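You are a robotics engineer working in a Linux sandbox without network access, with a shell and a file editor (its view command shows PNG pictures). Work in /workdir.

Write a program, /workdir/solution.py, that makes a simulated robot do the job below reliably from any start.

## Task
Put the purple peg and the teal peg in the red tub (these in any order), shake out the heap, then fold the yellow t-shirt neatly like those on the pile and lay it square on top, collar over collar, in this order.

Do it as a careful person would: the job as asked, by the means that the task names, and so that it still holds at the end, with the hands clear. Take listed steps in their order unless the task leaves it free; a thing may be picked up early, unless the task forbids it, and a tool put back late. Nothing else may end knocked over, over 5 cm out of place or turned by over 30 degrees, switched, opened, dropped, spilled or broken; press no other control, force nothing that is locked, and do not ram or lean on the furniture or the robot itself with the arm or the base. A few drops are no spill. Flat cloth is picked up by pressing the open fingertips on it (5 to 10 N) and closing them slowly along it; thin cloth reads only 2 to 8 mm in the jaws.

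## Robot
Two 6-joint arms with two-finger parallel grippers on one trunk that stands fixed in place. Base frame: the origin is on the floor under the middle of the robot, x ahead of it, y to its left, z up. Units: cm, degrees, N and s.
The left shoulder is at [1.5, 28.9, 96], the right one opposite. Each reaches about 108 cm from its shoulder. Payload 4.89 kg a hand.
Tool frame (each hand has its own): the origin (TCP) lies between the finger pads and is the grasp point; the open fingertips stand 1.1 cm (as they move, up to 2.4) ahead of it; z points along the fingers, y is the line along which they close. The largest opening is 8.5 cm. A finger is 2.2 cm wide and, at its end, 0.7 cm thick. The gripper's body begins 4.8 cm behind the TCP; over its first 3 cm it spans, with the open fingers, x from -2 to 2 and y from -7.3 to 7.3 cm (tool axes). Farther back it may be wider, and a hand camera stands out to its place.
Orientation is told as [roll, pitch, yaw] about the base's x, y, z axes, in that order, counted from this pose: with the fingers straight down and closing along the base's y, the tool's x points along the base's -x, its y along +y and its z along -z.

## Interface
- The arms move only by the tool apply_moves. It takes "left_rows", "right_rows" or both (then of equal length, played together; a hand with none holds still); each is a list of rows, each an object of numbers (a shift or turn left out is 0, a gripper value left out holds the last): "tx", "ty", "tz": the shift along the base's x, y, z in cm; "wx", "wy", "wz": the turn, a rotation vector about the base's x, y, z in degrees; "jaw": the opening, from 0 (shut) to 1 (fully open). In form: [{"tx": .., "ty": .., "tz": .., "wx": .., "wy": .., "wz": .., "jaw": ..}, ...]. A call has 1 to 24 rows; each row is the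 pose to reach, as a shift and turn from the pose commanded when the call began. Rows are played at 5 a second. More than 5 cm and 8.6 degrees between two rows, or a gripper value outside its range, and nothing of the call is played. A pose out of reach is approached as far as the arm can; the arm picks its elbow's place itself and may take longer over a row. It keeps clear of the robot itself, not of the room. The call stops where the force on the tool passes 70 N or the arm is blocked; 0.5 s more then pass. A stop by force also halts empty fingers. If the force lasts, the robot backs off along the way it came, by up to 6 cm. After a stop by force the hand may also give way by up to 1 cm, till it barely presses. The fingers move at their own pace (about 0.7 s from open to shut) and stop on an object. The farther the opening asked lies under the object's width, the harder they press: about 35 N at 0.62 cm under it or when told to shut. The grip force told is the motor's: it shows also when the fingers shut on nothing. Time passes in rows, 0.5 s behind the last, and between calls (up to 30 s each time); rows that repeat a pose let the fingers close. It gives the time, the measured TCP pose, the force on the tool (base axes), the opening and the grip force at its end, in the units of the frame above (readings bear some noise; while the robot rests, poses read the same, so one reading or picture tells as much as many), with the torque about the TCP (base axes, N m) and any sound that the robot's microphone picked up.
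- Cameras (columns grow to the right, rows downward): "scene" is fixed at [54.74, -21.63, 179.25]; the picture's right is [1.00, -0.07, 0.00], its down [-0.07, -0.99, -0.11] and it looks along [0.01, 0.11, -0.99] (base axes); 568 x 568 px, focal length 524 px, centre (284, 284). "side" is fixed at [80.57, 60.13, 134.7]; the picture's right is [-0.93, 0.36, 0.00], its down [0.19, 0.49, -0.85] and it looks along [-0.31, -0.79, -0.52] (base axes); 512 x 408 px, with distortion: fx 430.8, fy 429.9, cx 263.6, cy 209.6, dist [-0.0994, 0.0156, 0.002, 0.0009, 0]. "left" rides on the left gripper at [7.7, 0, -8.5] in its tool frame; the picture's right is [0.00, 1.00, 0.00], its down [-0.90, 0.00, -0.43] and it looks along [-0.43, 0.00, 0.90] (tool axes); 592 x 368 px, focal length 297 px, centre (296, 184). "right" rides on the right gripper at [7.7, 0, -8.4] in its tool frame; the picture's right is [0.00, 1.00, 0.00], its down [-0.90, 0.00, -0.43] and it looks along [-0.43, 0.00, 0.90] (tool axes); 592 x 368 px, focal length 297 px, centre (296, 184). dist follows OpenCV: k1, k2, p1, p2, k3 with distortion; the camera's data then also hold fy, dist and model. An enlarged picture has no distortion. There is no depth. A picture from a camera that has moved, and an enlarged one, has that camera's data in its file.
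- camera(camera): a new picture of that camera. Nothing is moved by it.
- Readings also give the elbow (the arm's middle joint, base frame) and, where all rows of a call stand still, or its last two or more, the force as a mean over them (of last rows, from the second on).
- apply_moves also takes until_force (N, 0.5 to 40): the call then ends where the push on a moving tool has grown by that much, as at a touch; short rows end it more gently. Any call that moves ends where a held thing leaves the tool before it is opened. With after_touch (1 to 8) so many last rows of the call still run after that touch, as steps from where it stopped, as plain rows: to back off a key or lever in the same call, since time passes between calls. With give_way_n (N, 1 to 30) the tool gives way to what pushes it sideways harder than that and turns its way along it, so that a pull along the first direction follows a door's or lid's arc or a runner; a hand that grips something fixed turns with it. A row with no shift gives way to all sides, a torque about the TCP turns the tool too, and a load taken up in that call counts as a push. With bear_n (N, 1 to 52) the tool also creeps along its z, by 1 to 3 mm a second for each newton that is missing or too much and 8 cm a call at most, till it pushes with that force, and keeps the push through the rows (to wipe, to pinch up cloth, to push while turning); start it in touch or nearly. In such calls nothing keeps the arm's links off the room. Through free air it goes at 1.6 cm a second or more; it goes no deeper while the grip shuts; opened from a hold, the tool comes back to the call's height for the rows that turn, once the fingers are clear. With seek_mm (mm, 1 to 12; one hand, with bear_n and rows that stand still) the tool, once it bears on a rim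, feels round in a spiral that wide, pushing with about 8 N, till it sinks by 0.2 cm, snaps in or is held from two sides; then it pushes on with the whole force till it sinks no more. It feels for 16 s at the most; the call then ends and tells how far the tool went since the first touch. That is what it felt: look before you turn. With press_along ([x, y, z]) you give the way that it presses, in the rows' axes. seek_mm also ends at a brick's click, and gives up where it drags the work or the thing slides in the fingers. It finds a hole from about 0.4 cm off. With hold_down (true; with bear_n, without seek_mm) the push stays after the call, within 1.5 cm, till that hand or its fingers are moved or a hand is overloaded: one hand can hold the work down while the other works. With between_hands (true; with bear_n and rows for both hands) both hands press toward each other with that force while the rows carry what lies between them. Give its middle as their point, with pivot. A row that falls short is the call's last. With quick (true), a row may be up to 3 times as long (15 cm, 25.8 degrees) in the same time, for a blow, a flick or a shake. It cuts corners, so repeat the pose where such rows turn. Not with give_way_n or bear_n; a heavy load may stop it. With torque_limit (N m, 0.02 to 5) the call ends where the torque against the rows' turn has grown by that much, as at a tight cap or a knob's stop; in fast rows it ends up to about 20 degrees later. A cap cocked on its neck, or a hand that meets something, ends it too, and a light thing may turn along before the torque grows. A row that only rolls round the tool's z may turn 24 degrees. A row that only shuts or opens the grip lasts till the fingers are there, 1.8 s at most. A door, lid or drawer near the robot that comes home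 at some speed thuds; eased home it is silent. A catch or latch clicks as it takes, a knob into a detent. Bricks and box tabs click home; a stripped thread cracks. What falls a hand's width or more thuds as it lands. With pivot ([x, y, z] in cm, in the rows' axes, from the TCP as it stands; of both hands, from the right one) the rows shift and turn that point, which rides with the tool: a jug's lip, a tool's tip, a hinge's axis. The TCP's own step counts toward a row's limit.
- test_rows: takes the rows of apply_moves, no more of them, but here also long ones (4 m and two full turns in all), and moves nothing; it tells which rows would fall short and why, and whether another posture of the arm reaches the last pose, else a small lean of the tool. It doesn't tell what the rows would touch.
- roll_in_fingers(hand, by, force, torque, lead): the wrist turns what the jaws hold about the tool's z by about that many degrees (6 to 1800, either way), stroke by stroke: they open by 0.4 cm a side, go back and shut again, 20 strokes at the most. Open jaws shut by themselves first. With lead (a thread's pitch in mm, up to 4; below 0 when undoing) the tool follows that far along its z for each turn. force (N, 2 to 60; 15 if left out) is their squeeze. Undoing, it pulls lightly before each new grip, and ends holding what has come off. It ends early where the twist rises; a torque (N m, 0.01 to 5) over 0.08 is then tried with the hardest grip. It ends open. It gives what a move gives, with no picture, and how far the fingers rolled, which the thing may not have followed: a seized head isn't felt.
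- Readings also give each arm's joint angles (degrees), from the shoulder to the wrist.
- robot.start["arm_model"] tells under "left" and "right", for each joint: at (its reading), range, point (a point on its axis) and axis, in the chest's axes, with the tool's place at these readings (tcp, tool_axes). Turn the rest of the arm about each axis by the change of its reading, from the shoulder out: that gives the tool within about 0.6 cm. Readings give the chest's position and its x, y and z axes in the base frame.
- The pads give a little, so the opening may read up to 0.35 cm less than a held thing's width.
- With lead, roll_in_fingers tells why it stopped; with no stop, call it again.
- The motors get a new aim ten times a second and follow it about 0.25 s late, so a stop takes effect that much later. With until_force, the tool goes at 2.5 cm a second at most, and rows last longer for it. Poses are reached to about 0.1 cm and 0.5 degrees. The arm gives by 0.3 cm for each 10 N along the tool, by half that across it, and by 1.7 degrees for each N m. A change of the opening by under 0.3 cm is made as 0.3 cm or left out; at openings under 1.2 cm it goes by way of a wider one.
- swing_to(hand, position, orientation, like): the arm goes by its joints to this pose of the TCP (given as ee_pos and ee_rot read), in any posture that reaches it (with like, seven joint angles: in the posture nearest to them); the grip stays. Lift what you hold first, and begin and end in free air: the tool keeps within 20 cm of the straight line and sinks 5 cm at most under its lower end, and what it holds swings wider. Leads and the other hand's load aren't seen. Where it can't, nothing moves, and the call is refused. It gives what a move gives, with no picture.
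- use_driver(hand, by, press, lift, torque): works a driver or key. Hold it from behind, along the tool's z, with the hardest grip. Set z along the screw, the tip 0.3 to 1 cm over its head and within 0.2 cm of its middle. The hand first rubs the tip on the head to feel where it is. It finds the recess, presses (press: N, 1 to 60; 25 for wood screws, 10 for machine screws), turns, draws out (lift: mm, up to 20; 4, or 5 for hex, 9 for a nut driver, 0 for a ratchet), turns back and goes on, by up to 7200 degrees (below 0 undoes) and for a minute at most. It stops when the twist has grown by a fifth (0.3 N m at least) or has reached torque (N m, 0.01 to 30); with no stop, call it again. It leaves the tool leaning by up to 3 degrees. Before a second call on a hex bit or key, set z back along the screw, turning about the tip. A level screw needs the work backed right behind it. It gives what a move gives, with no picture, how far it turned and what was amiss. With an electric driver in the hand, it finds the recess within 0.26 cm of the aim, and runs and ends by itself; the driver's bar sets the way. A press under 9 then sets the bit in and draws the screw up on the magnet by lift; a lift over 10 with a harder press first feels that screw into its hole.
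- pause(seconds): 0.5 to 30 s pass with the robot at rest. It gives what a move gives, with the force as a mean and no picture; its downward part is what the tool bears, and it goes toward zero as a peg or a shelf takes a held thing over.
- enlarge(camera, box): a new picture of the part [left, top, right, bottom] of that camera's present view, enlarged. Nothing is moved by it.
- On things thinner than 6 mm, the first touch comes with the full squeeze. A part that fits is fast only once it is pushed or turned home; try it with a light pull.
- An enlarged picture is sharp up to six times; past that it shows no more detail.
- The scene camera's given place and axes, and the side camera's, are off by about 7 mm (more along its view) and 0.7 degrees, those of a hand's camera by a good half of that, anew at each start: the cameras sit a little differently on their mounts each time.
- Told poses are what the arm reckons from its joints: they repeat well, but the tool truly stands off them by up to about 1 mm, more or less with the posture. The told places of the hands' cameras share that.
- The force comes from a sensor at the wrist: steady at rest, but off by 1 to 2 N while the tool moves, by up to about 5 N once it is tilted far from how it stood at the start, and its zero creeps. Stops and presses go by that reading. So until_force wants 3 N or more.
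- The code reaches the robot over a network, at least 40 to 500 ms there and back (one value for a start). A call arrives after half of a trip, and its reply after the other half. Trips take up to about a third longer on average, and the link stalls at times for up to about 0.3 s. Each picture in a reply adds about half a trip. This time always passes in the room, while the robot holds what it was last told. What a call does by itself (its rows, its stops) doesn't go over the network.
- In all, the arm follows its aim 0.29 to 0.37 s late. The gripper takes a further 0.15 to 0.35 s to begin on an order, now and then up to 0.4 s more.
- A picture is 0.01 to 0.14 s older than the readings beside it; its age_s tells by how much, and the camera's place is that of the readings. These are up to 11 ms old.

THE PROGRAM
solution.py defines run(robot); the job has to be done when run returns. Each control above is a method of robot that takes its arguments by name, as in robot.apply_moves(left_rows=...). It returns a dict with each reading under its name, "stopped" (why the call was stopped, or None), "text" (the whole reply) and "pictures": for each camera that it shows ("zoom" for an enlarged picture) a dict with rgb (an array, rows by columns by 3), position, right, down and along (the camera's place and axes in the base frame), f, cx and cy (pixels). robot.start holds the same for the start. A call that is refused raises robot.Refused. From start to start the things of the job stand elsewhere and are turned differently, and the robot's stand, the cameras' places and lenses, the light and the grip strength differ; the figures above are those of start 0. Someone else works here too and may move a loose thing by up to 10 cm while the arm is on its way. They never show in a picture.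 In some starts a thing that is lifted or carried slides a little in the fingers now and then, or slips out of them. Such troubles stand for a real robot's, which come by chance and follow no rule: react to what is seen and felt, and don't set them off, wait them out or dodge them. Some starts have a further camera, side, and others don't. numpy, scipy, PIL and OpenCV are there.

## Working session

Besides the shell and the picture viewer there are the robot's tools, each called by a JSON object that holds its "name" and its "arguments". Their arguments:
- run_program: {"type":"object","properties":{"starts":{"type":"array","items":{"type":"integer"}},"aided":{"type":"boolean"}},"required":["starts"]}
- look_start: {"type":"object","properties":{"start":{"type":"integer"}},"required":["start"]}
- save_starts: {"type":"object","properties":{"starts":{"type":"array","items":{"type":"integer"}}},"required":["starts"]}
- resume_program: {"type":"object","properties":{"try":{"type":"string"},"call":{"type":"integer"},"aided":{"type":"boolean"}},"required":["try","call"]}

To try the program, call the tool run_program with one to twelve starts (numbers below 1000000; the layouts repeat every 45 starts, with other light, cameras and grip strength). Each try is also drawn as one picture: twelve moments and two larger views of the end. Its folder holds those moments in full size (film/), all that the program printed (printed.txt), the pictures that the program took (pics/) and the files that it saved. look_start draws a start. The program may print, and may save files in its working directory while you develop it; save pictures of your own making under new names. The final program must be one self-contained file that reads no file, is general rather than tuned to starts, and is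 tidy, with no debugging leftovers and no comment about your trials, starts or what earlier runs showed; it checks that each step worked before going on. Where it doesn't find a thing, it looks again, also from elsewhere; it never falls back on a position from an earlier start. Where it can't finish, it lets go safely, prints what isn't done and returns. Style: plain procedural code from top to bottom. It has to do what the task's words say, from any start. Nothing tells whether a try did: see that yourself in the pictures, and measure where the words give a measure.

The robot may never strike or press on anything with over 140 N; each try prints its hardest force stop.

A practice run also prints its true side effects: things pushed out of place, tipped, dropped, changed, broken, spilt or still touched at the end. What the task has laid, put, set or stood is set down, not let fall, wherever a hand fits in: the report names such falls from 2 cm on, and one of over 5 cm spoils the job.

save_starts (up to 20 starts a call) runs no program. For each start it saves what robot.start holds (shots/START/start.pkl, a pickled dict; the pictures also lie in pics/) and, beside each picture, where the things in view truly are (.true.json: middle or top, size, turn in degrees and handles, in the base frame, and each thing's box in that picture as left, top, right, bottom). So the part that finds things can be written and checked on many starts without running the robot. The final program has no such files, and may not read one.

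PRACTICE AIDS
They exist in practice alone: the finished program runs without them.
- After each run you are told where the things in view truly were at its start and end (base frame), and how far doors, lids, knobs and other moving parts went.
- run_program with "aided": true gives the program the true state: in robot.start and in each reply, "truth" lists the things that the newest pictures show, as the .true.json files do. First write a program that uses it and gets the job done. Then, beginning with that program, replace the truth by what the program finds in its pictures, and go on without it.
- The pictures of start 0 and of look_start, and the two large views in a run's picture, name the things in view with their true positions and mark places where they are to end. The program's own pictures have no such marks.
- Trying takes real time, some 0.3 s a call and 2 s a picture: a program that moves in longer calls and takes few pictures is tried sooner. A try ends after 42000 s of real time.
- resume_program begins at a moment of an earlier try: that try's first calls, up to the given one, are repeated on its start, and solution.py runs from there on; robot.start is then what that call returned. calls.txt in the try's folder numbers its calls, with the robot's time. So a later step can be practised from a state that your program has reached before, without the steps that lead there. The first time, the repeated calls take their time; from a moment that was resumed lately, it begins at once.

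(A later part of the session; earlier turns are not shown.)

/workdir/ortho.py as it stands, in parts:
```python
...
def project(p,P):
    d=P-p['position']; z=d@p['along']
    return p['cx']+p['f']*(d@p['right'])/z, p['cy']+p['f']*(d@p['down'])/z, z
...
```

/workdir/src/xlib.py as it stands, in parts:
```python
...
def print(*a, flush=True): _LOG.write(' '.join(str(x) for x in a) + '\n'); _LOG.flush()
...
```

```bash
cd /workdir; cat > col.py <<'E'
import pickle,json,numpy as np,cv2,glob
from ortho import project
np.set_printoptions(precision=2,suppress=True,linewidth=200)
def feat(rgb):
    a=np.log(cv2.GaussianBlur(rgb.astype('f4'),(0,0),1.0)+6); return np.dstack([a[...,0]-a[...,1],a[...,1]-a[...,2],a[...,1]])
rows={}
for s in range(20):
    d=pickle.load(open(f'shots/{s}/start.pkl','rb'))
    for cam in ('scene','left','right'):
        p=d['pictures'][cam]; F=feat(p['rgb']); th=json.load(open(f'shots/{s}/pics/000_{cam}.true.json'))['things']
        hsv=cv2.cvtColor(p['rgb'],cv2.COLOR_RGB2HSV)
        wood=(F[...,0]>.05)&(F[...,0]<.4)&(F[...,1]>.2)&(F[...,1]<.62)&(F[...,2]>4.7)
        if wood.sum()<5000: continue
        w=np.median(F[wood],0); rows.setdefault('wood '+cam,[]).append(w)
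        for t in th:
            if 'centre' not in t: continue
            c=np.array(t['centre'],float)
            if 'peg' in t['name']: c[2]+=.8
            u,v,z=project(p,c); u=int(u);v=int(v)
            if 3<u<F.shape[1]-3 and 3<v<F.shape[0]-3:
                q=F[v-3:v+4,u-3:u+4].reshape(-1,3)-w
                rows.setdefault(t['name'],[]).append(q[np.argmax(np.hypot(q[:,0],q[:,1]))] if 'peg' in t['name'] else np.median(q,0))
for k,v in rows.items(): print(k,len(v),*[np.percentile(np.array(v)[:,i],[0,10,50,90,100]) for i in range(3)])
E
python3 col.py
```

```text
wood scene 20 [0.15 0.16 0.17 0.2  0.25] [0.28 0.29 0.31 0.34 0.41] [5.03 5.08 5.17 5.33 5.37]
purple peg 52 [0.01 0.21 0.25 0.28 0.33] [-1.11 -1.07 -1.01 -0.94  0.04] [-1.31 -1.01 -0.72 -0.6  -0.18]
teal peg 55 [-1.27 -1.22 -1.14 -0.96  0.  ] [-0.29 -0.28 -0.27 -0.25  0.05] [-1.61 -0.27 -0.05  0.02  0.07]
yellow t-shirt 58 [-0.19 -0.1   0.01  0.05  0.08] [-0.3  -0.22  0.46  0.49  0.51] [-1.54 -1.31 -0.14  0.09  0.15]
small washing basket 36 [-0.23 -0.18 -0.15 -0.14 -0.1 ] [-0.35 -0.28 -0.24 -0.23 -0.23] [-1.63 -0.02  0.29  0.35  0.39]
red tub 41 [0.59 0.64 0.66 0.68 0.69] [-0.1  -0.08 -0.07 -0.06 -0.05] [-0.74 -0.69 -0.61 -0.52 -0.49]
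wood left 20 [0.11 0.15 0.18 0.2  0.23] [0.24 0.28 0.32 0.36 0.37] [4.99 5.03 5.14 5.27 5.3 ]
wood right 20 [0.14 0.15 0.17 0.2  0.22] [0.25 0.29 0.31 0.34 0.35] [5.02 5.09 5.18 5.32 5.39]
folded blue t-shirt 4 [-0.51 -0.5  -0.48 -0.36 -0.3 ] [-0.62 -0.62 -0.6  -0.54 -0.51] [-1.89 -1.4  -0.25 -0.22 -0.21]
folded green t-shirt 5 [-0.55 -0.54 -0.5  -0.44 -0.4 ] [-0.67 -0.66 -0.61 -0.6  -0.59] [-0.35 -0.35 -0.25 -0.23 -0.21]
```

```bash
cd /workdir; ls; ls src runs | head -100; cat src/xlib.py
```

```text
chain.py
col.py
fitcol.py
mk.sh
mock0.py
mont.py
ortho.py
pics
runs
shots
solution.py
src
start0
tab.py
runs:
002_start0
003_start0
004_start0
004_start14
004_start17
004_start4
004_start7
004_start9
005_start0
005_start10
005_start14
005_start17
005_start3
005_start4
005_start7
005_start9
006_start0
006_start1
007_start0
007_start1

src:
e1.py
e2.py
e3.py
e4.py
xlib.py
import numpy as np, time, pickle, cv2
from scipy.spatial.transform import Rotation as Rot
_LOG = open('log.txt', 'a')
def print(*a, flush=True): _LOG.write(' '.join(str(x) for x in a) + '\n'); _LOG.flush()
DOWN = np.diag([-1.0, 1.0, -1.0])
HANDS = ('left', 'right')
BASE = {'left': np.array([6.0, 42.0]), 'right': np.array([6.0, -42.0])}
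S = {}
def rot(v): return Rot.from_rotvec(np.radians(v)).as_matrix()
def rv(M): return np.degrees(Rot.from_matrix(M).as_rotvec())
def unit(v): v = np.asarray(v, float); return v / (np.linalg.norm(v) + 1e-12)
def ori(yaw=0, tilt=0, toward=0):
    a = np.radians(toward)
    return rot(np.array([np.sin(a), -np.cos(a), 0]) * tilt) @ rot([0, 0, yaw]) @ DOWN
def frame(z, y):
    z = unit(z); y = unit(np.asarray(y, float) - z * np.dot(y, z))
    return np.column_stack([np.cross(y, z), y, z])
def meas(r, h):
    return np.array(r[h + '_ee_pos'], float), Rot.from_euler('xyz', r[h + '_ee_rot'], degrees=True).as_matrix() @ DOWN
def init(robot):
    S['robot'] = robot
    r = robot.start
    if 'left_ee_pos' not in r: r = robot.pause(seconds=0.5)
    S['r'] = r; S['t0'] = time.time()
    for h in HANDS:
        S[h] = meas(r, h); S[h + 'jaw'] = None
def sync(h): S[h] = meas(S['r'], h)
def brief(tag=''):
    r = S['r']
    print(tag, 'clk', r['clock'], 'real %.0f' % (time.time() - S['t0']), *['| %s %s %s F%s w%.2f' % (h[0], r[h + '_ee_pos'], r[h + '_ee_rot'], r[h + '_contact_force'], r[h + '_width']) for h in HANDS], r['stopped'] or '', flush=True)
def play(paths, **kw):
    """paths: hand -> list of (pos, R, jaw), a row each"""
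    n = max(len(p) for p in paths.values())
    for k in range(0, n, 24):
        args = {}
        for h, p in paths.items():
            p0, R0 = S[h]; rows = []
            for i in range(k, min(n, k + 24)):
                q, R, j = p[min(i, len(p) - 1)]
                d = q - p0; w = rv(R @ R0.T)
                row = dict(tx=d[0], ty=d[1], tz=d[2], wx=w[0], wy=w[1], wz=w[2])
                if j is not None: row['jaw'] = j
                rows.append({a: float(b) for a, b in row.items()})
            args[h + '_rows'] = rows
        r = S['r'] = S['robot'].apply_moves(**args, **kw)
        for h, p in paths.items():
            q, R, j = p[min(min(n, k + 24) - 1, len(p) - 1)]
            S[h] = (np.array(q, float), R)
            if r['stopped'] or 'bear_n' in kw or np.linalg.norm(meas(r, h)[0] - q) > 0.6: sync(h)
        extra = [l for l in r['text'].split('\n') if not l.startswith(('clock', 'left_', 'right_', 'chest')) and 'joints allow' not in l]
        if extra: print('   >>', extra)
        if r['stopped']: break
    return r
def line(a, b, n, jaw=None, ease=False):
    w = rv(b[1] @ a[1].T); out = []
    for i in range(1, n + 1):
        t = i / n
        if ease: t = 0.5 - 0.5 * np.cos(np.pi * t)
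        out.append((a[0] + (np.asarray(b[0], float) - a[0]) * t, rot(w * t) @ a[1], jaw))
    return out
def route(legs, step=4.5, turn=8.0):
    """legs: list of dict hand->(pos,R[,jaw]) ; optional 'step','wait' keys"""
    hands = [h for h in HANDS if any(h in l for l in legs)]
    cur = {h: S[h] for h in hands}; paths = {h: [] for h in hands}
    for l in legs:
        n = l.get('n', 1); st = l.get('step', step); tg = {}
        for h in hands:
            t = l.get(h, (None, None))
            tg[h] = (cur[h][0] if t[0] is None else np.array(t[0], float), cur[h][1] if t[1] is None else t[1], t[2] if len(t) > 2 else None)
            n = max(n, int(np.ceil(np.linalg.norm(tg[h][0] - cur[h][0]) / st)), int(np.ceil(np.linalg.norm(rv(tg[h][1] @ cur[h][1].T)) / l.get('turn', turn))))
        for h in hands:
            paths[h] += line(cur[h], tg[h], n, tg[h][2]); cur[h] = tg[h][:2]
    return paths
def go(*legs, step=4.5, **kw): return play(route(legs, step), **kw)
def shot(cam, box=None):
    r = S['robot'].camera(camera=cam) if box is None else S['robot'].enlarge(camera=cam, box=[int(b) for b in box])
    S['truth'] = r.get('truth')
    return r['pictures'][cam if box is None else 'zoom']
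def shirt(tr=None):
    for t in (tr or S.get('truth') or S['r'].get('truth') or []):
        if t['name'] == 'yellow t-shirt': return t
def ptruth(tag=''):
    t = shirt()
    print(tag, 'TRUTH', {k: v for k, v in t.items() if k not in ('name', 'box')} if t else None, flush=True)
def jaw(h, j, n=4): return go({h: (None, None, j), 'n': n})
def radial(h, p): d = np.asarray(p)[:2] - BASE[h]; return np.degrees(np.arctan2(d[1], d[0])), np.linalg.norm(d)
def startno():
    import os; return int(os.getcwd().split('start')[-1].split('_')[0])
def pinch(hands, opening, press=7, n=6):
    legs = {h: [(S[h][0], S[h][1], opening)] * 3 + [(S[h][0], S[h][1], opening * (1 - (i + 1) / n)) for i in range(n)] + [(S[h][0], S[h][1], 0.0)] * 2 for h in hands}
    return play(legs, bear_n=press, press_along=[0, 0, -1])
def tilted(h, p, yaw, rmax=90.0):
    a, r = radial(h, p)
    t = np.clip((r - rmax) * 2.8, 0, 40)
    return ori(yaw, t, a)

TZ = 74.0
def stretch(h, p, R):
    a = R[:, 2]; c = np.asarray(p, float) - 24.2 * a - np.array([*BASE[h], 96.0])
    sg = -1 if h == 'left' else 1
    q = np.arctan2(c[1], c[0]) - sg * np.arcsin(13.4 / np.hypot(c[0], c[1]))
    n = np.array([-np.sin(q), np.cos(q), 0]); m = unit(np.cross(a, n))
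    return np.linalg.norm(c - 10 * m - sg * 13.4 * n)
def lean(h, p, yaw, toward, least=0, most=75, lim=80.3):
    for t in np.arange(least, most + 1, 1.0):
        R = ori(yaw, t, toward)
        if stretch(h, p, R) <= lim: break
    return R
def ext(w): return 2.4 - (5.7 - np.sqrt(5.7 ** 2 - (w / 2 - 0.5) ** 2))
def tcp_for(xy, R, w, h=0.0):
    """TCP that puts the lowest corner of the fingertips at xy, h above the table"""
    x = R[:, 0] * (-1 if R[2, 0] > 0 else 1)
    k = min(1.0, abs(x[2]) / 0.1)
    tip = ext(w) * R[:, 2] + 1.1 * x * k
    return np.array([xy[0], xy[1], TZ + h]) - tip
def qpinch(tg, w, n=3, h=0.0, pre=()):
    """tg: hand -> (xy, R)"""
    legs = list(pre) + [{k: (tcp_for(xy, R, w, 2.5), R, w / 8.5) for k, (xy, R) in tg.items()}]
    legs.append({**{k: (tcp_for(xy, R, w, h), R, w / 8.5) for k, (xy, R) in tg.items()}, 'n': 3})
    go(*legs); brief('down')
    legs = [{k: (tcp_for(xy, R, w * (1 - (i + 1) / n), h) + [0, 0, 0.01 * i], R, w * (1 - (i + 1) / n) / 8.5) for k, (xy, R) in tg.items()} for i in range(n)]
    go(*legs); brief('shut')
def look(tag, cams=('left', 'right', 'scene')):
    out = {c: shot(c) for c in cams}
    ptruth(tag)
    pickle.dump({'pics': out, 'truth': S['truth'], 'r': {k: v for k, v in S['r'].items() if k != 'pictures'}}, open(tag + '.pkl', 'wb'))
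    for c in cams: cv2.imwrite('%s_%s.png' % (tag, c), out[c]['rgb'][:, :, ::-1])
    return out
def lookpose(H):
    return {'left': ([H[0] - 19, H[1] + 14, 120], ori(-10), 1.0), 'right': ([H[0] - 19, H[1] - 22, 120], ori(10), 1.0)}
def wrap(a, p=360): return (a + p / 2) % p - p / 2
def thing(name, key='centre'):
    for t in S['robot'].start['truth']:
        if t['name'] == name and key in t: return t
def pegs_aided():
    tub = thing('red tub'); ty = wrap(tub['yaw'], 180); e = np.array([np.cos(np.radians(ty)), np.sin(np.radians(ty))]); f = np.array([-e[1], e[0]])
    go({'left': ([55, 30, 112], ori(0))})
    for name, s in (('purple peg', 1), ('teal peg', -1)):
        t = thing(name); c = t['centre'][:2]; R = ori(wrap(t['yaw'], 180))
        go({'right': ([*c, 88], R, 0.5)}, {'right': ([*c, 76.5], R)}, {'right': (None, None, 0.17)}); brief('peg')
        p = np.array(tub['centre'][:2]) + s * (1.8 * f + 1.5 * e)
        go({'right': ([*c, 88], R)}, {'right': ([*p, 88], ori(ty))}, {'right': ([*p, 77.3], None), 'step': 3}, {'right': (None, None), 'n': 2}, {'right': (None, None, 0.3)}); brief('put')
        go({'right': ([*p, 90], None)})
```

```bash
cd /workdir; cat src/e3.py; cat ortho.py; cat mont.py; cat mk.sh; cat fitcol.py; cat mock0.py
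```

```text
VAR = {0: (3, 0.0, 5.1, 4.5, 2.5), 7: (1, 0.0, 5.1, 4.5, 1.0), 9: (3, 0.1, 5.1, 3.5, 2.5), 4: (1, -0.1, 6, 5.5, 1.5), 14: (5, 0.0, 6, 4.5, 1.5), 17: (2, 0.0, 5.1, 5.5, 3.2),
       10: (3, 0.0, 5.1, 4.5, 1.0), 3: (2, -0.1, 6, 4.5, 2.5)}
def run(robot):
    init(robot); no = startno(); n, hh, w1, w2, inset = VAR[no]
    t = shirt(robot.start['truth']); H = np.array(t['centre'])[:2]
    pegs_aided()
    go(lookpose(H)); look('s')
    sg = 1 if t['neck'][0] > H[0] else -1
    a = H + sg * np.array([9.3, -1.5]); b = H + sg * np.array([-9.3, 1.8])
    far, near = (a, b) if sg > 0 else (b, a)
    Rr = lean('right', [*far, 86], 160, 0); Rl = ori(0)
    Rr = lean('right', [*far, 86], 0, 0)
    qpinch({'left': (near, Rl), 'right': (far, Rr)}, w1, n, hh + 0.2, pre=[{'left': ([*near, 88], Rl, w1 / 8.5), 'right': ([*far, 88], Rr, w1 / 8.5)}])
    xn, xf = H[0] - 22, H[0] + 17.5
    y0 = H[1] + 6; yf = min(y0, 0)
    Rr = lean('right', [xf, yf, 104], 0, 10, most=60)
    go({'left': ([*near, 88], None), 'right': ([*far, 88], None)},
       {'left': ([xn, y0, 104], None), 'right': ([xf, yf, 104], Rr)}); brief('up'); ptruth()
    if min(S['r']['left_width'], S['r']['right_width']) < 0.1: return
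    shot('side')
    Rr = lean('right', [xf, yf - 25, 79], 0, 0)
    go({'left': ([xn, y0 - 5, 96], None), 'right': ([xf, yf - 5, 96], None), 'step': 3.5},
       {'left': ([xn + 2, y0 - 22, 78.5], None), 'right': ([xf - 1, yf - 23, 78.5], Rr), 'step': 3.5},
       {'left': (None, None, 0.6), 'right': (None, None, 0.6)})
    brief('laid')
    go({'left': (S['left'][0] + [0, 0, 9], None), 'right': (S['right'][0] + [0, 0, 9], None)}, lookpose(H)); brief('look')
    look('a')
    t = shirt(); oc = np.array(t['own_corners'])[:, :2]
    hem = sorted([oc[0], oc[1]], key=lambda p: p[0])
    e = unit(hem[1] - hem[0]); up = np.array([e[1], -e[0]])
    near = hem[0] + e * 1.0 + up * (inset - 1); far = hem[1] - e * 1.0 + up * (inset - 1)
    yaw = np.degrees(np.arctan2(e[1], e[0]))
    hn, hf = ('right', 'left') if sg > 0 else ('left', 'right')
    Rn = ori(yaw); Rf = lean(hf, [*far, 84], yaw, yaw, most=35)
    print('near', hn, near, 'far', hf, far, 'yaw', yaw)
    qpinch({hn: (near, Rn), hf: (far, Rf)}, w2, n, hh, pre=[{hn: ([*near, 86], Rn, w2 / 8.5), hf: ([*far, 86], Rf, w2 / 8.5)}])
    look('b', ('left', 'right'))
    d = np.linalg.norm(far - near); yc = H[1] - 3
    turn = -90 if hn == 'left' else 90
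    m = (near + far) / 2; legs = [{hn: ([*near, 86], None), hf: ([*far, 86], None)}]
    x1 = H[0] + 14
    for k, (x, z, an) in enumerate([(m[0], 100, 0.3), (m[0], 112, 0.7), (x1 - 8, 117, 1.0), (x1, 117, 1.0)]):
        g = np.radians(yaw + (turn - yaw) * an); ee = np.array([np.cos(g), np.sin(g)]) * d / 2
        c = np.array([x, m[1] + (yc - m[1]) * an])
        leg = {}
        for h, s in ((hn, -1), (hf, 1)):
            p = [*(c + s * ee), z]
            leg[h] = (p, lean(h, p, np.degrees(g), 0, least=20 * an))
        legs.append(leg)
    go(*legs); brief('hang2'); ptruth()
    if min(S['r']['left_width'], S['r']['right_width']) < 0.1: return
    look('c', ('side', 'scene'))
    x2 = H[0] - 23
    go({h: ([x1 - 6, S[h][0][1], 106], None) for h in HANDS},
       {**{h: ([x2 + 6, S[h][0][1], 83], ori(turn, 30, 0)) for h in HANDS}, 'step': 3.5},
       {**{h: ([x2, S[h][0][1], 77.5], ori(turn, 40, 0)) for h in HANDS}, 'step': 3.0},
       {h: (None, None, 0.4) for h in HANDS}); brief('laid2')
    go({h: (S[h][0] + [-4, 0, 5], None) for h in HANDS}, lookpose(H)); brief('look')
    look('d')
    S['r'] = robot.pause(seconds=1); brief('pause')
import pickle,sys,cv2,numpy as np
def project(p,P):
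    d=P-p['position']; z=d@p['along']
    return p['cx']+p['f']*(d@p['right'])/z, p['cy']+p['f']*(d@p['down'])/z, z
def ortho(p,x0,x1,y0,y1,s,z=74.3):
    xs=np.arange(x0,x1,1/s); ys=np.arange(y1,y0,-1/s)
    X,Y=np.meshgrid(xs,ys); u,v,w=project(p,np.dstack([X,Y,np.full_like(X,z)]))
    u[w<=0]=-9
    return cv2.remap(np.ascontiguousarray(p['rgb']),u.astype('f4'),v.astype('f4'),cv2.INTER_CUBIC)
def view(f,cam,s=8,half=30,z=74.3,c=None):
    d=pickle.load(open(f,'rb')); t=[t for t in (d['truth'] or []) if t['name']=='yellow t-shirt']
    if c is None: c=np.round(t[0]['centre'][:2])
    x0,y1=c[0]-half,c[1]+half
    im=ortho(d['pics'][cam],x0,c[0]+half,c[1]-half,y1,s,z).copy()
    for x in range(int(np.ceil(x0/10)*10),int(c[0]+half),10):
        cv2.line(im,(int((x-x0)*s),0),(int((x-x0)*s),8),(0,0,255),1); cv2.putText(im,str(x),(int((x-x0)*s)-8,20),0,.35,(0,0,255))
        for y in range(int(np.floor(y1/10)*10),int(c[1]-half),-10):
            cv2.circle(im,(int((x-x0)*s),int((y1-y)*s)),1,(0,0,255),-1); cv2.putText(im,str(y),(0,int((y1-y)*s)+4),0,.35,(0,0,255))
    if t:
        for q in list(t[0]['own_corners'])+[t[0]['neck']]: cv2.circle(im,(int((q[0]-x0)*s),int((y1-q[1])*s)),3,(255,0,255),1)
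    cv2.putText(im,f.replace('runs/','')+' '+cam,(3,im.shape[0]-5),0,.4,(255,0,255))
    return im
def sheet(ims,cols,out='/workdir/pics/m.png'):
    h=max(i.shape[0] for i in ims); w=max(i.shape[1] for i in ims)
    W=np.zeros((h*((len(ims)+cols-1)//cols),w*min(cols,len(ims)),3),'u1')
    for k,i in enumerate(ims): W[k//cols*h:k//cols*h+i.shape[0],k%cols*w:k%cols*w+i.shape[1]]=i
    cv2.imwrite(out,W[:,:,::-1])
if __name__=='__main__':
    sheet([view(*a.split(':'),s=float(sys.argv[2])) for a in sys.argv[3:]],int(sys.argv[1]))
import sys
from PIL import Image, ImageDraw
def mont(files,out,cols=3,h=None):
    ims=[Image.open(f).convert('RGB') for f in files]
    if h: ims=[im.resize((int(im.width*h/im.height),h)) for im in ims]
    w=max(i.width for i in ims); hh=max(i.height for i in ims)
    rows=(len(ims)+cols-1)//cols
    W=Image.new('RGB',(w*min(cols,len(ims)),hh*rows))
    for k,im in enumerate(ims):
        ImageDraw.Draw(im).text((3,3),'/'.join(files[k].split('/')[-3:])[-34:],fill=(255,0,255))
        W.paste(im,((k%cols)*w,(k//cols)*hh))
    W.save(out)
if __name__=='__main__':
    mont(sys.argv[3:],'/workdir/pics/m.png',int(sys.argv[1]),int(sys.argv[2]))
#!/bin/bash
cat /workdir/src/xlib.py "$1" > /workdir/solution.py
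import pickle,re,numpy as np,collections
from scipy.optimize import minimize
BASE = {'left': np.array([6.0, 42.0,96]), 'right': np.array([6.0, -42.0,96])}
def links(h,p,R):
    a=R[:,2]; sg=-1 if h=='left' else 1
    c=p-24.2*a-BASE[h]
    q=np.arctan2(c[1],c[0])-sg*np.arcsin(13.4/np.hypot(c[0],c[1]))
    n=np.array([-np.sin(q),np.cos(q),0]); m=np.cross(a,n); m/=np.linalg.norm(m); n=n*sg
    w=c-10*m-13.4*n; d=np.linalg.norm(w); e=w/d; up=np.cross(e,n*sg)
    k=(42.5**2-39.2**2+d*d)/(2*d); el=e*k+up*np.sqrt(max(42.5**2-k*k,0))
    B=BASE[h]; t=p-B
    segs=[(13.8*n,el+13.8*n),(el+13.8*n,el+0.7*n),(el+0.7*n,w+0.7*n),(w,w+13.4*n),(w+13.4*n-2*m,c),(c-3*a,c+10*a),(c+10*a,t-7*a),(t-5*a-4*R[:,1],t-5*a+4*R[:,1]),(t-4*R[:,1],t+4*R[:,1]),(t-8.5*a+7.7*R[:,0],t-13*a+5*R[:,0])]
    return np.array(segs)+B
def dist(A,B):
    t=np.linspace(0,1,15)[None,:,None]
    P=A[:,:1]+(A[:,1:]-A[:,:1])*t
    d=B[:,1]-B[:,0]; v=P[:,:,None]-B[None,None,:,0]
    s=np.clip((v*d).sum(-1)/(d*d).sum(-1),0,1)
    return np.linalg.norm(v-s[...,None]*d,axis=-1).min(1)
if __name__=='__main__':
    X=[];Y=[];why=collections.Counter()
    for s in ('006_start0','006_start1','007_start0','007_start1'):
        for poses,text in pickle.load(open(f'runs/{s}/tests.pkl','rb')):
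            f=[(int(a),b) for a,b in re.findall(r'\(row (\d+): ([^;]*)',text)]
            first=min(f) if f else (99,'')
            why[first[1]]+=1
            for i in range(11):
                if i+1>first[0] or (i+1==first[0] and 'other arm' not in first[1]): break
                X.append(dist(links('left',*poses['left'][i]),links('right',*poses['right'][i]))); Y.append(i+1==first[0])
    X=np.array(X);Y=np.array(Y); print(why,len(Y),Y.sum())
    def cl(r): return (X-r[:,None]-r[None,:]).reshape(len(X),-1).min(1)
    r0=np.array([8,8,6,6,6,6,6,4,2,3.])
    def loss(r):
        c=cl(r); return (np.where(Y,3*np.logaddexp(0,c*2),np.logaddexp(0,-c*2))).sum()+0.1*((r-r0)**2).sum()
    r=minimize(loss,r0,method='Powell').x; c=cl(r); print(r.round(1),loss(r))
    print('coll pct',np.percentile(c[Y],[50,75,90,95,99,100]).round(1),'free pct',np.percentile(c[~Y],[0,1,2,5,10]).round(1))
    k=(X-r[:,None]-r[None,:]).reshape(len(X),-1).argmin(1)
    print(collections.Counter(tuple(sorted(divmod(int(a),10))) for a in k[Y]))
    print([(divmod(int(a),10),round(b,1)) for a,b in zip(k[Y],c[Y]) if b>1.5])
import pickle,sys,os,json,numpy as np
os.makedirs('/tmp/mk/x_start0',exist_ok=True); os.chdir('/tmp/mk/x_start0'); open('log.txt','w')
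src=open('/workdir/solution.py').read(); g={}; exec(compile(src,'solution.py','exec'),g)
class R:
    Refused=Exception
    def __init__(s,no):
        s.start=pickle.load(open(f'/workdir/shots/{no}/start.pkl','rb')); s.start['truth']=sum([json.load(open(f'/workdir/shots/{no}/pics/000_{c}.true.json'))['things'] for c in ('scene','left','right','side')],[])
        s.p={h:g['meas'](s.start,h) for h in g['HANDS']}; s.t=0
    def rep(s):
        r=dict(s.start); r['clock']=round(s.t,1); r['text']=''
        for h in s.p:
            r[h+'_ee_pos']=list(np.round(s.p[h][0],1).tolist()); r[h+'_ee_rot']=np.round(g['Rot'].from_matrix(s.p[h][1]@g['DOWN']).as_euler('xyz',degrees=True),1).tolist(); r[h+'_width']=0.4
        r['pictures']=dict(r['pictures']); 
        t=[dict(x) for x in r['truth']]; H=np.array(g['shirt'](t)['centre'])
        g['shirt'](t)['own_corners']=[H+[-16,6,0],H+[12,6,0],H,H]; r['truth']=t
        return r
    def apply_moves(s,**k):
        for h in s.p:
            rows=k.get(h+'_rows')
            if not rows: continue
            assert len(rows)<=24
            p0,R0=s.p[h]; last=(p0,R0)
            for w in rows:
                p=p0+[w['tx'],w['ty'],w['tz']]; Rr=g['rot']([w['wx'],w['wy'],w['wz']])@R0
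                assert np.linalg.norm(p-last[0])<=5 and np.linalg.norm(g['rv'](Rr@last[1].T))<=8.6
                st=g['stretch'](h,p,Rr)
                if st>81.5: print('REACH',h,p.round(1),round(st,1))
                last=(p,Rr)
            s.p[h]=last; n=len(rows)
        s.t+=n*.2+.7
        return s.rep()
    def camera(s,camera): return s.rep()
    def pause(s,seconds): return s.rep()
for no in map(int,sys.argv[1:]):
    g['startno']=lambda:no; print('start',no); r=R(no); g['run'](r); print(r.t)
```

View /workdir/start0/pics/000_scene.png

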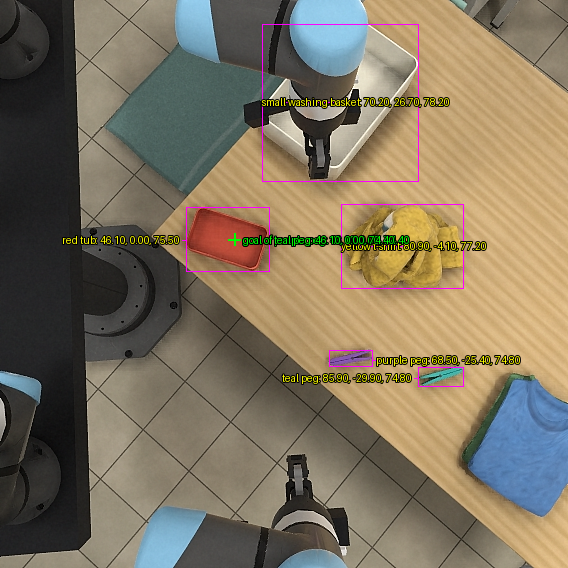

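```bash
cd /workdir; python3 ortho.py 5 5 $(for t in s a d; do for n in 7 9 4 14 17; do echo runs/005_start$n/$t.pkl:right; done; done); cat chain.py; cat runs/005_start7/log.txt | cut -c1-330
```

```text
import numpy as np, itertools
def sim(paths, L, drag, tau, N=14, mu=0.9, dt=0.002, bend=0.0):
    """paths: (B, rows+1, 2) hand x,z per row. returns final chain (B,N+1,2), max tip x"""
    B=len(paths); l=L/N; P=np.zeros((B,N+1,2)); P[:]=paths[:,:1]; P[:,:,1]-=np.arange(N+1)*l
    P[:,:,1]=np.maximum(P[:,:,1],0); V=np.zeros_like(P); h=paths[:,0].copy(); h1=h.copy(); T=(paths.shape[1]-1)*.2+.7
    land=np.full(B,np.nan); lv=np.zeros(B); w=np.ones(N+1); w[0]=0
    for t in np.arange(0,T,dt):
        k=min(t/.2,paths.shape[1]-1.001); i=int(k); aim=paths[:,i]+(paths[:,i+1]-paths[:,i])*(k-i)
        h1+=(aim-h1)*dt/tau; h+=(h1-h)*dt/tau
        tg=np.gradient(P,axis=1); tg/=np.linalg.norm(tg,axis=2,keepdims=True)+1e-9; n=np.stack([-tg[...,1],tg[...,0]],-1)
        vn=(V*n).sum(-1,keepdims=True); V+=(-drag*vn*np.abs(vn)*n-0.3*V)*dt; V[...,1]-=981*dt
        Q=P+V*dt; Q[:,0]=h
        for it in range(6):
            for o in (0,1):
                a=slice(o,N,2); b=slice(o+1,N+1,2); d=Q[:,b]-Q[:,a]; ln=np.linalg.norm(d,axis=2,keepdims=True); c=d*(1-l/ln)/(w[a]+w[b])[None,:,None]
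                Q[:,a]+=c*w[a][None,:,None]; Q[:,b]-=c*w[b][None,:,None]
        pen=np.maximum(-Q[...,1],0); Q[...,1]+=pen; dx=Q[...,0]-P[...,0]; Q[...,0]-=np.sign(dx)*np.minimum(np.abs(dx),mu*pen)
        new=np.isnan(land)&(pen[:,-1]>0); land[new]=Q[new,-1,0]; lv[new]=V[new,-1,0]
        V=(Q-P)/dt; P=Q
    return P,land,lv
if __name__=='__main__':
    L=39.5; X=34
    combos=list(itertools.product([(10,10),(8,10,8),(12,12),(6,12,8)],[0,3],[(0,-1),(0,-4),(-2,-4),(-4,-4),(-4,-7),(0,-7),(-2,-7)],[(-4,-5),(-6,-6),(-3,-7),(-7,-4)]))
    paths=[]
    for fw,up,r1,r2 in combos:
        p=[np.array([X-sum(fw),L+2.5])]*(4-len(fw))
        for f in fw: p.append(p[-1]+[f,up/len(fw)])
        p.append(p[-1]+r1); p.append(p[-1]+r2); a=p[-1]
        for i in range(1,9): p.append(a+(np.array([0,1.])-a)*i/8)
        paths.append(p)
    paths=np.array(paths); res=[]
    for drag,tau in [(0,.04),(0,.1),(.02,.04),(.02,.1)]:
        P,land,lv=sim(paths,L,drag,tau); res.append(np.c_[P[:,-1,0],land,lv])
    res=np.array(res); sc=res[:,:,0].min(0)+0.1*res[:,:,1].min(0)
    np.set_printoptions(precision=0,suppress=True,linewidth=200)
    for i in np.argsort(-sc)[:14]: print(combos[i],'final',res[:,i,0],'land',res[:,i,1],'v',res[:,i,2])
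peg clk 4.8 real 21 | l [55.02, 30.01, 112.03] [-0.1, 0.0, 0.0] F[0.1, -0.6, 0.8] w8.51 | r [64.45, -25.07, 76.5] [0.1, -0.1, -30.8] F[0.3, -0.1, 0.2] w1.63 
put clk 9.4 real 49 | l [55.02, 30.01, 112.03] [-0.1, 0.0, 0.0] F[0.5, -0.3, 0.1] w8.51 | r [45.78, -4.84, 77.33] [-0.2, 0.0, -39.9] F[0.6, 0.1, 0.3] w2.53 
peg clk 15.3 real 79 | l [55.02, 30.01, 112.03] [-0.1, 0.0, 0.0] F[0.5, -0.6, 0.3] w8.51 | r [76.48, -29.4, 76.49] [-0.2, 0.1, -80.9] F[0.0, -0.1, -0.2] w1.63 
put clk 20.4 real 117 | l [55.02, 30.01, 112.03] [-0.1, 0.0, 0.0] F[0.6, -0.3, 0.8] w8.51 | r [41.14, -5.58, 77.3] [-0.1, 0.0, -40.1] F[0.8, -0.2, 0.9] w2.53 
s TRUTH {'centre': [73.8, -4.1, 77.2], 'corners': [[63.1, -7.6, 74.4], [85.5, -9.0, 74.8], [83.9, -0.2, 74.2], [61.8, -2.0, 74.4]], 'top_z': 85.1, 'own_corners': [[68.6, -10.0, 74.1], [73.0, -4.3, 74.1], [84.2, -7.5, 74.1], [64.5, -2.5, 74.1]], 'lies_open': 0.2, 'neck': [81.3, 0.3, 74.5]}
down clk 29.3 real 199 | l [64.56, -2.38, 76.5] [-0.2, -0.2, -0.1] F[-1.3, -0.3, 8.0] w5.18 | r [83.08, -5.58, 76.37] [0.0, -0.2, 0.0] F[-0.6, -0.8, 3.7] w5.15 
shut clk 32.3 real 397 | l [64.54, -2.4, 76.94] [0.0, -0.3, -0.2] F[0.6, -1.1, 6.9] w0.58 | r [83.03, -5.59, 76.7] [0.1, -0.1, 0.1] F[0.9, 0.7, 2.7] w0.45 
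up clk 34.7 real 499 | l [51.89, 1.96, 103.97] [0.3, -0.1, -0.1] F[3.6, -0.6, -0.7] w0.51 | r [91.28, -0.01, 103.92] [4.1, -22.3, -0.7] F[-3.1, 0.3, 0.1] w0.45 
 TRUTH {'centre': [73.8, -4.1, 77.2], 'corners': [[63.1, -7.6, 74.4], [85.5, -9.0, 74.8], [83.9, -0.2, 74.2], [61.8, -2.0, 74.4]], 'top_z': 85.1, 'own_corners': [[68.6, -10.0, 74.1], [73.0, -4.3, 74.1], [84.2, -7.5, 74.1], [64.5, -2.5, 74.1]], 'lies_open': 0.2, 'neck': [81.3, 0.3, 74.5]}
laid clk 39.2 real 619 | l [53.78, -20.15, 78.45] [0.0, 0.0, -0.1] F[-0.4, -0.2, 0.6] w5.12 | r [90.3, -22.98, 78.51] [-0.2, 0.1, 0.2] F[0.4, -0.2, 0.1] w5.09 
look clk 43.4 real 660 | l [54.82, 9.92, 119.98] [0.1, 0.3, -9.9] F[0.1, -0.6, -0.2] w8.51 | r [54.86, -26.12, 120.0] [0.1, 0.2, 10.0] F[0.2, 0.2, 0.4] w8.48 
a TRUTH {'centre': [71.3, -15.6, 75.0], 'corners': [[52.1, -21.7, 74.9], [92.4, -25.0, 75.8], [88.1, -0.7, 74.2], [58.2, 1.2, 74.2]], 'top_z': 78.5, 'own_corners': [[59.3, 1.1, 74.4], [88.1, -0.7, 74.2], [91.6, -23.5, 75.0], [53.8, -20.3, 76.3]], 'lies_open': 0.58, 'neck': [72.1, -11.1, 74.6]}
near right [60.29805258  1.03762171] far left [87.10194742 -0.63762171] yaw -3.5763343749973515
down clk 48.1 real 692 | l [87.76, -0.66, 76.4] [-0.2, -3.9, -3.7] F[-0.3, 0.3, 5.8] w4.51 | r [60.39, 1.07, 76.44] [-0.1, -0.1, -3.7] F[-0.3, -0.7, 7.6] w4.51 
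shut clk 49.9 real 738 | l [87.76, -0.72, 76.64] [-0.2, -4.0, -3.8] F[0.2, -0.7, 4.5] w0.19 | r [60.44, 1.04, 76.74] [0.0, -0.2, -3.7] F[0.9, -0.6, 7.3] w0.32 
b TRUTH {'centre': [71.4, -14.3, 74.9], 'corners': [[51.2, -19.5, 74.3], [91.7, -25.3, 74.6], [88.3, -0.8, 74.0], [57.9, 1.5, 75.3]], 'top_z': 78.4, 'own_corners': [[59.2, 1.1, 74.4], [88.1, -0.7, 74.4], [91.5, -22.7, 74.8], [53.8, -18.7, 76.1]], 'lies_open': 0.58, 'neck': [72.3, -9.7, 74.6]}
hang2 clk 54.7 real 858 | l [87.74, 6.25, 117.13] [-23.9, 0.2, 89.8] F[0.5, -0.3, 1.7] w0.19 | r [87.78, -20.48, 117.13] [-20.2, 0.0, 89.8] F[0.1, 0.3, 0.4] w0.29 
 TRUTH {'centre': [71.4, -14.3, 74.9], 'corners': [[51.2, -19.5, 74.3], [91.7, -25.3, 74.6], [88.3, -0.8, 74.0], [57.9, 1.5, 75.3]], 'top_z': 78.4, 'own_corners': [[59.2, 1.1, 74.4], [88.1, -0.7, 74.4], [91.5, -22.7, 74.8], [53.8, -18.7, 76.1]], 'lies_open': 0.58, 'neck': [72.3, -9.7, 74.6]}
c TRUTH {'centre': [90.1, -8.3, 93.6], 'corners': [[87.4, -22.6, 114.1], [94.3, -25.0, 85.0], [95.5, 8.2, 80.8], [88.8, 9.3, 80.7]], 'top_z': 116.3, 'own_corners': [[88.7, -21.8, 114.8], [88.8, 6.4, 114.9], [90.0, 8.6, 80.4], [89.8, -23.9, 84.4]], 'lies_open': 0.18, 'neck': [90.5, -8.5, 75.1]}
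laid2 clk 60.9 real 971 | l [50.81, 6.34, 77.53] [-40.2, -0.1, 89.8] F[0.7, 0.2, 1.6] w3.39 | r [50.81, -20.5, 77.48] [-39.7, 0.0, 89.8] F[0.9, 0.5, 0.9] w3.36 
look clk 64.9 real 984 | l [54.79, 9.9, 120.01] [0.0, 0.0, -10.2] F[0.3, -0.1, 0.2] w8.51 | r [54.8, -26.11, 119.98] [0.1, 0.2, 9.7] F[0.2, 0.0, 0.3] w8.51 
d TRUTH {'centre': [72.8, -8.6, 74.8], 'corners': [[51.3, -23.2, 75.3], [85.6, -25.7, 74.6], [85.1, 11.2, 74.8], [51.9, 6.6, 75.1]], 'top_z': 78.1, 'own_corners': [[52.4, -22.1, 75.5], [51.9, 6.6, 75.1], [82.9, 12.0, 74.1], [80.3, -25.9, 75.0]], 'lies_open': 0.84, 'neck': [90.6, -8.6, 74.7]}
pause clk 67.2 real 995 | l [54.8, 9.94, 120.0] [0.0, 0.1, -10.1] F[0.1, 0.0, 0.4] w8.51 | r [54.82, -26.1, 119.96] [0.1, 0.2, 9.9] F[-0.2, -0.3, 0.4] w8.51 
```

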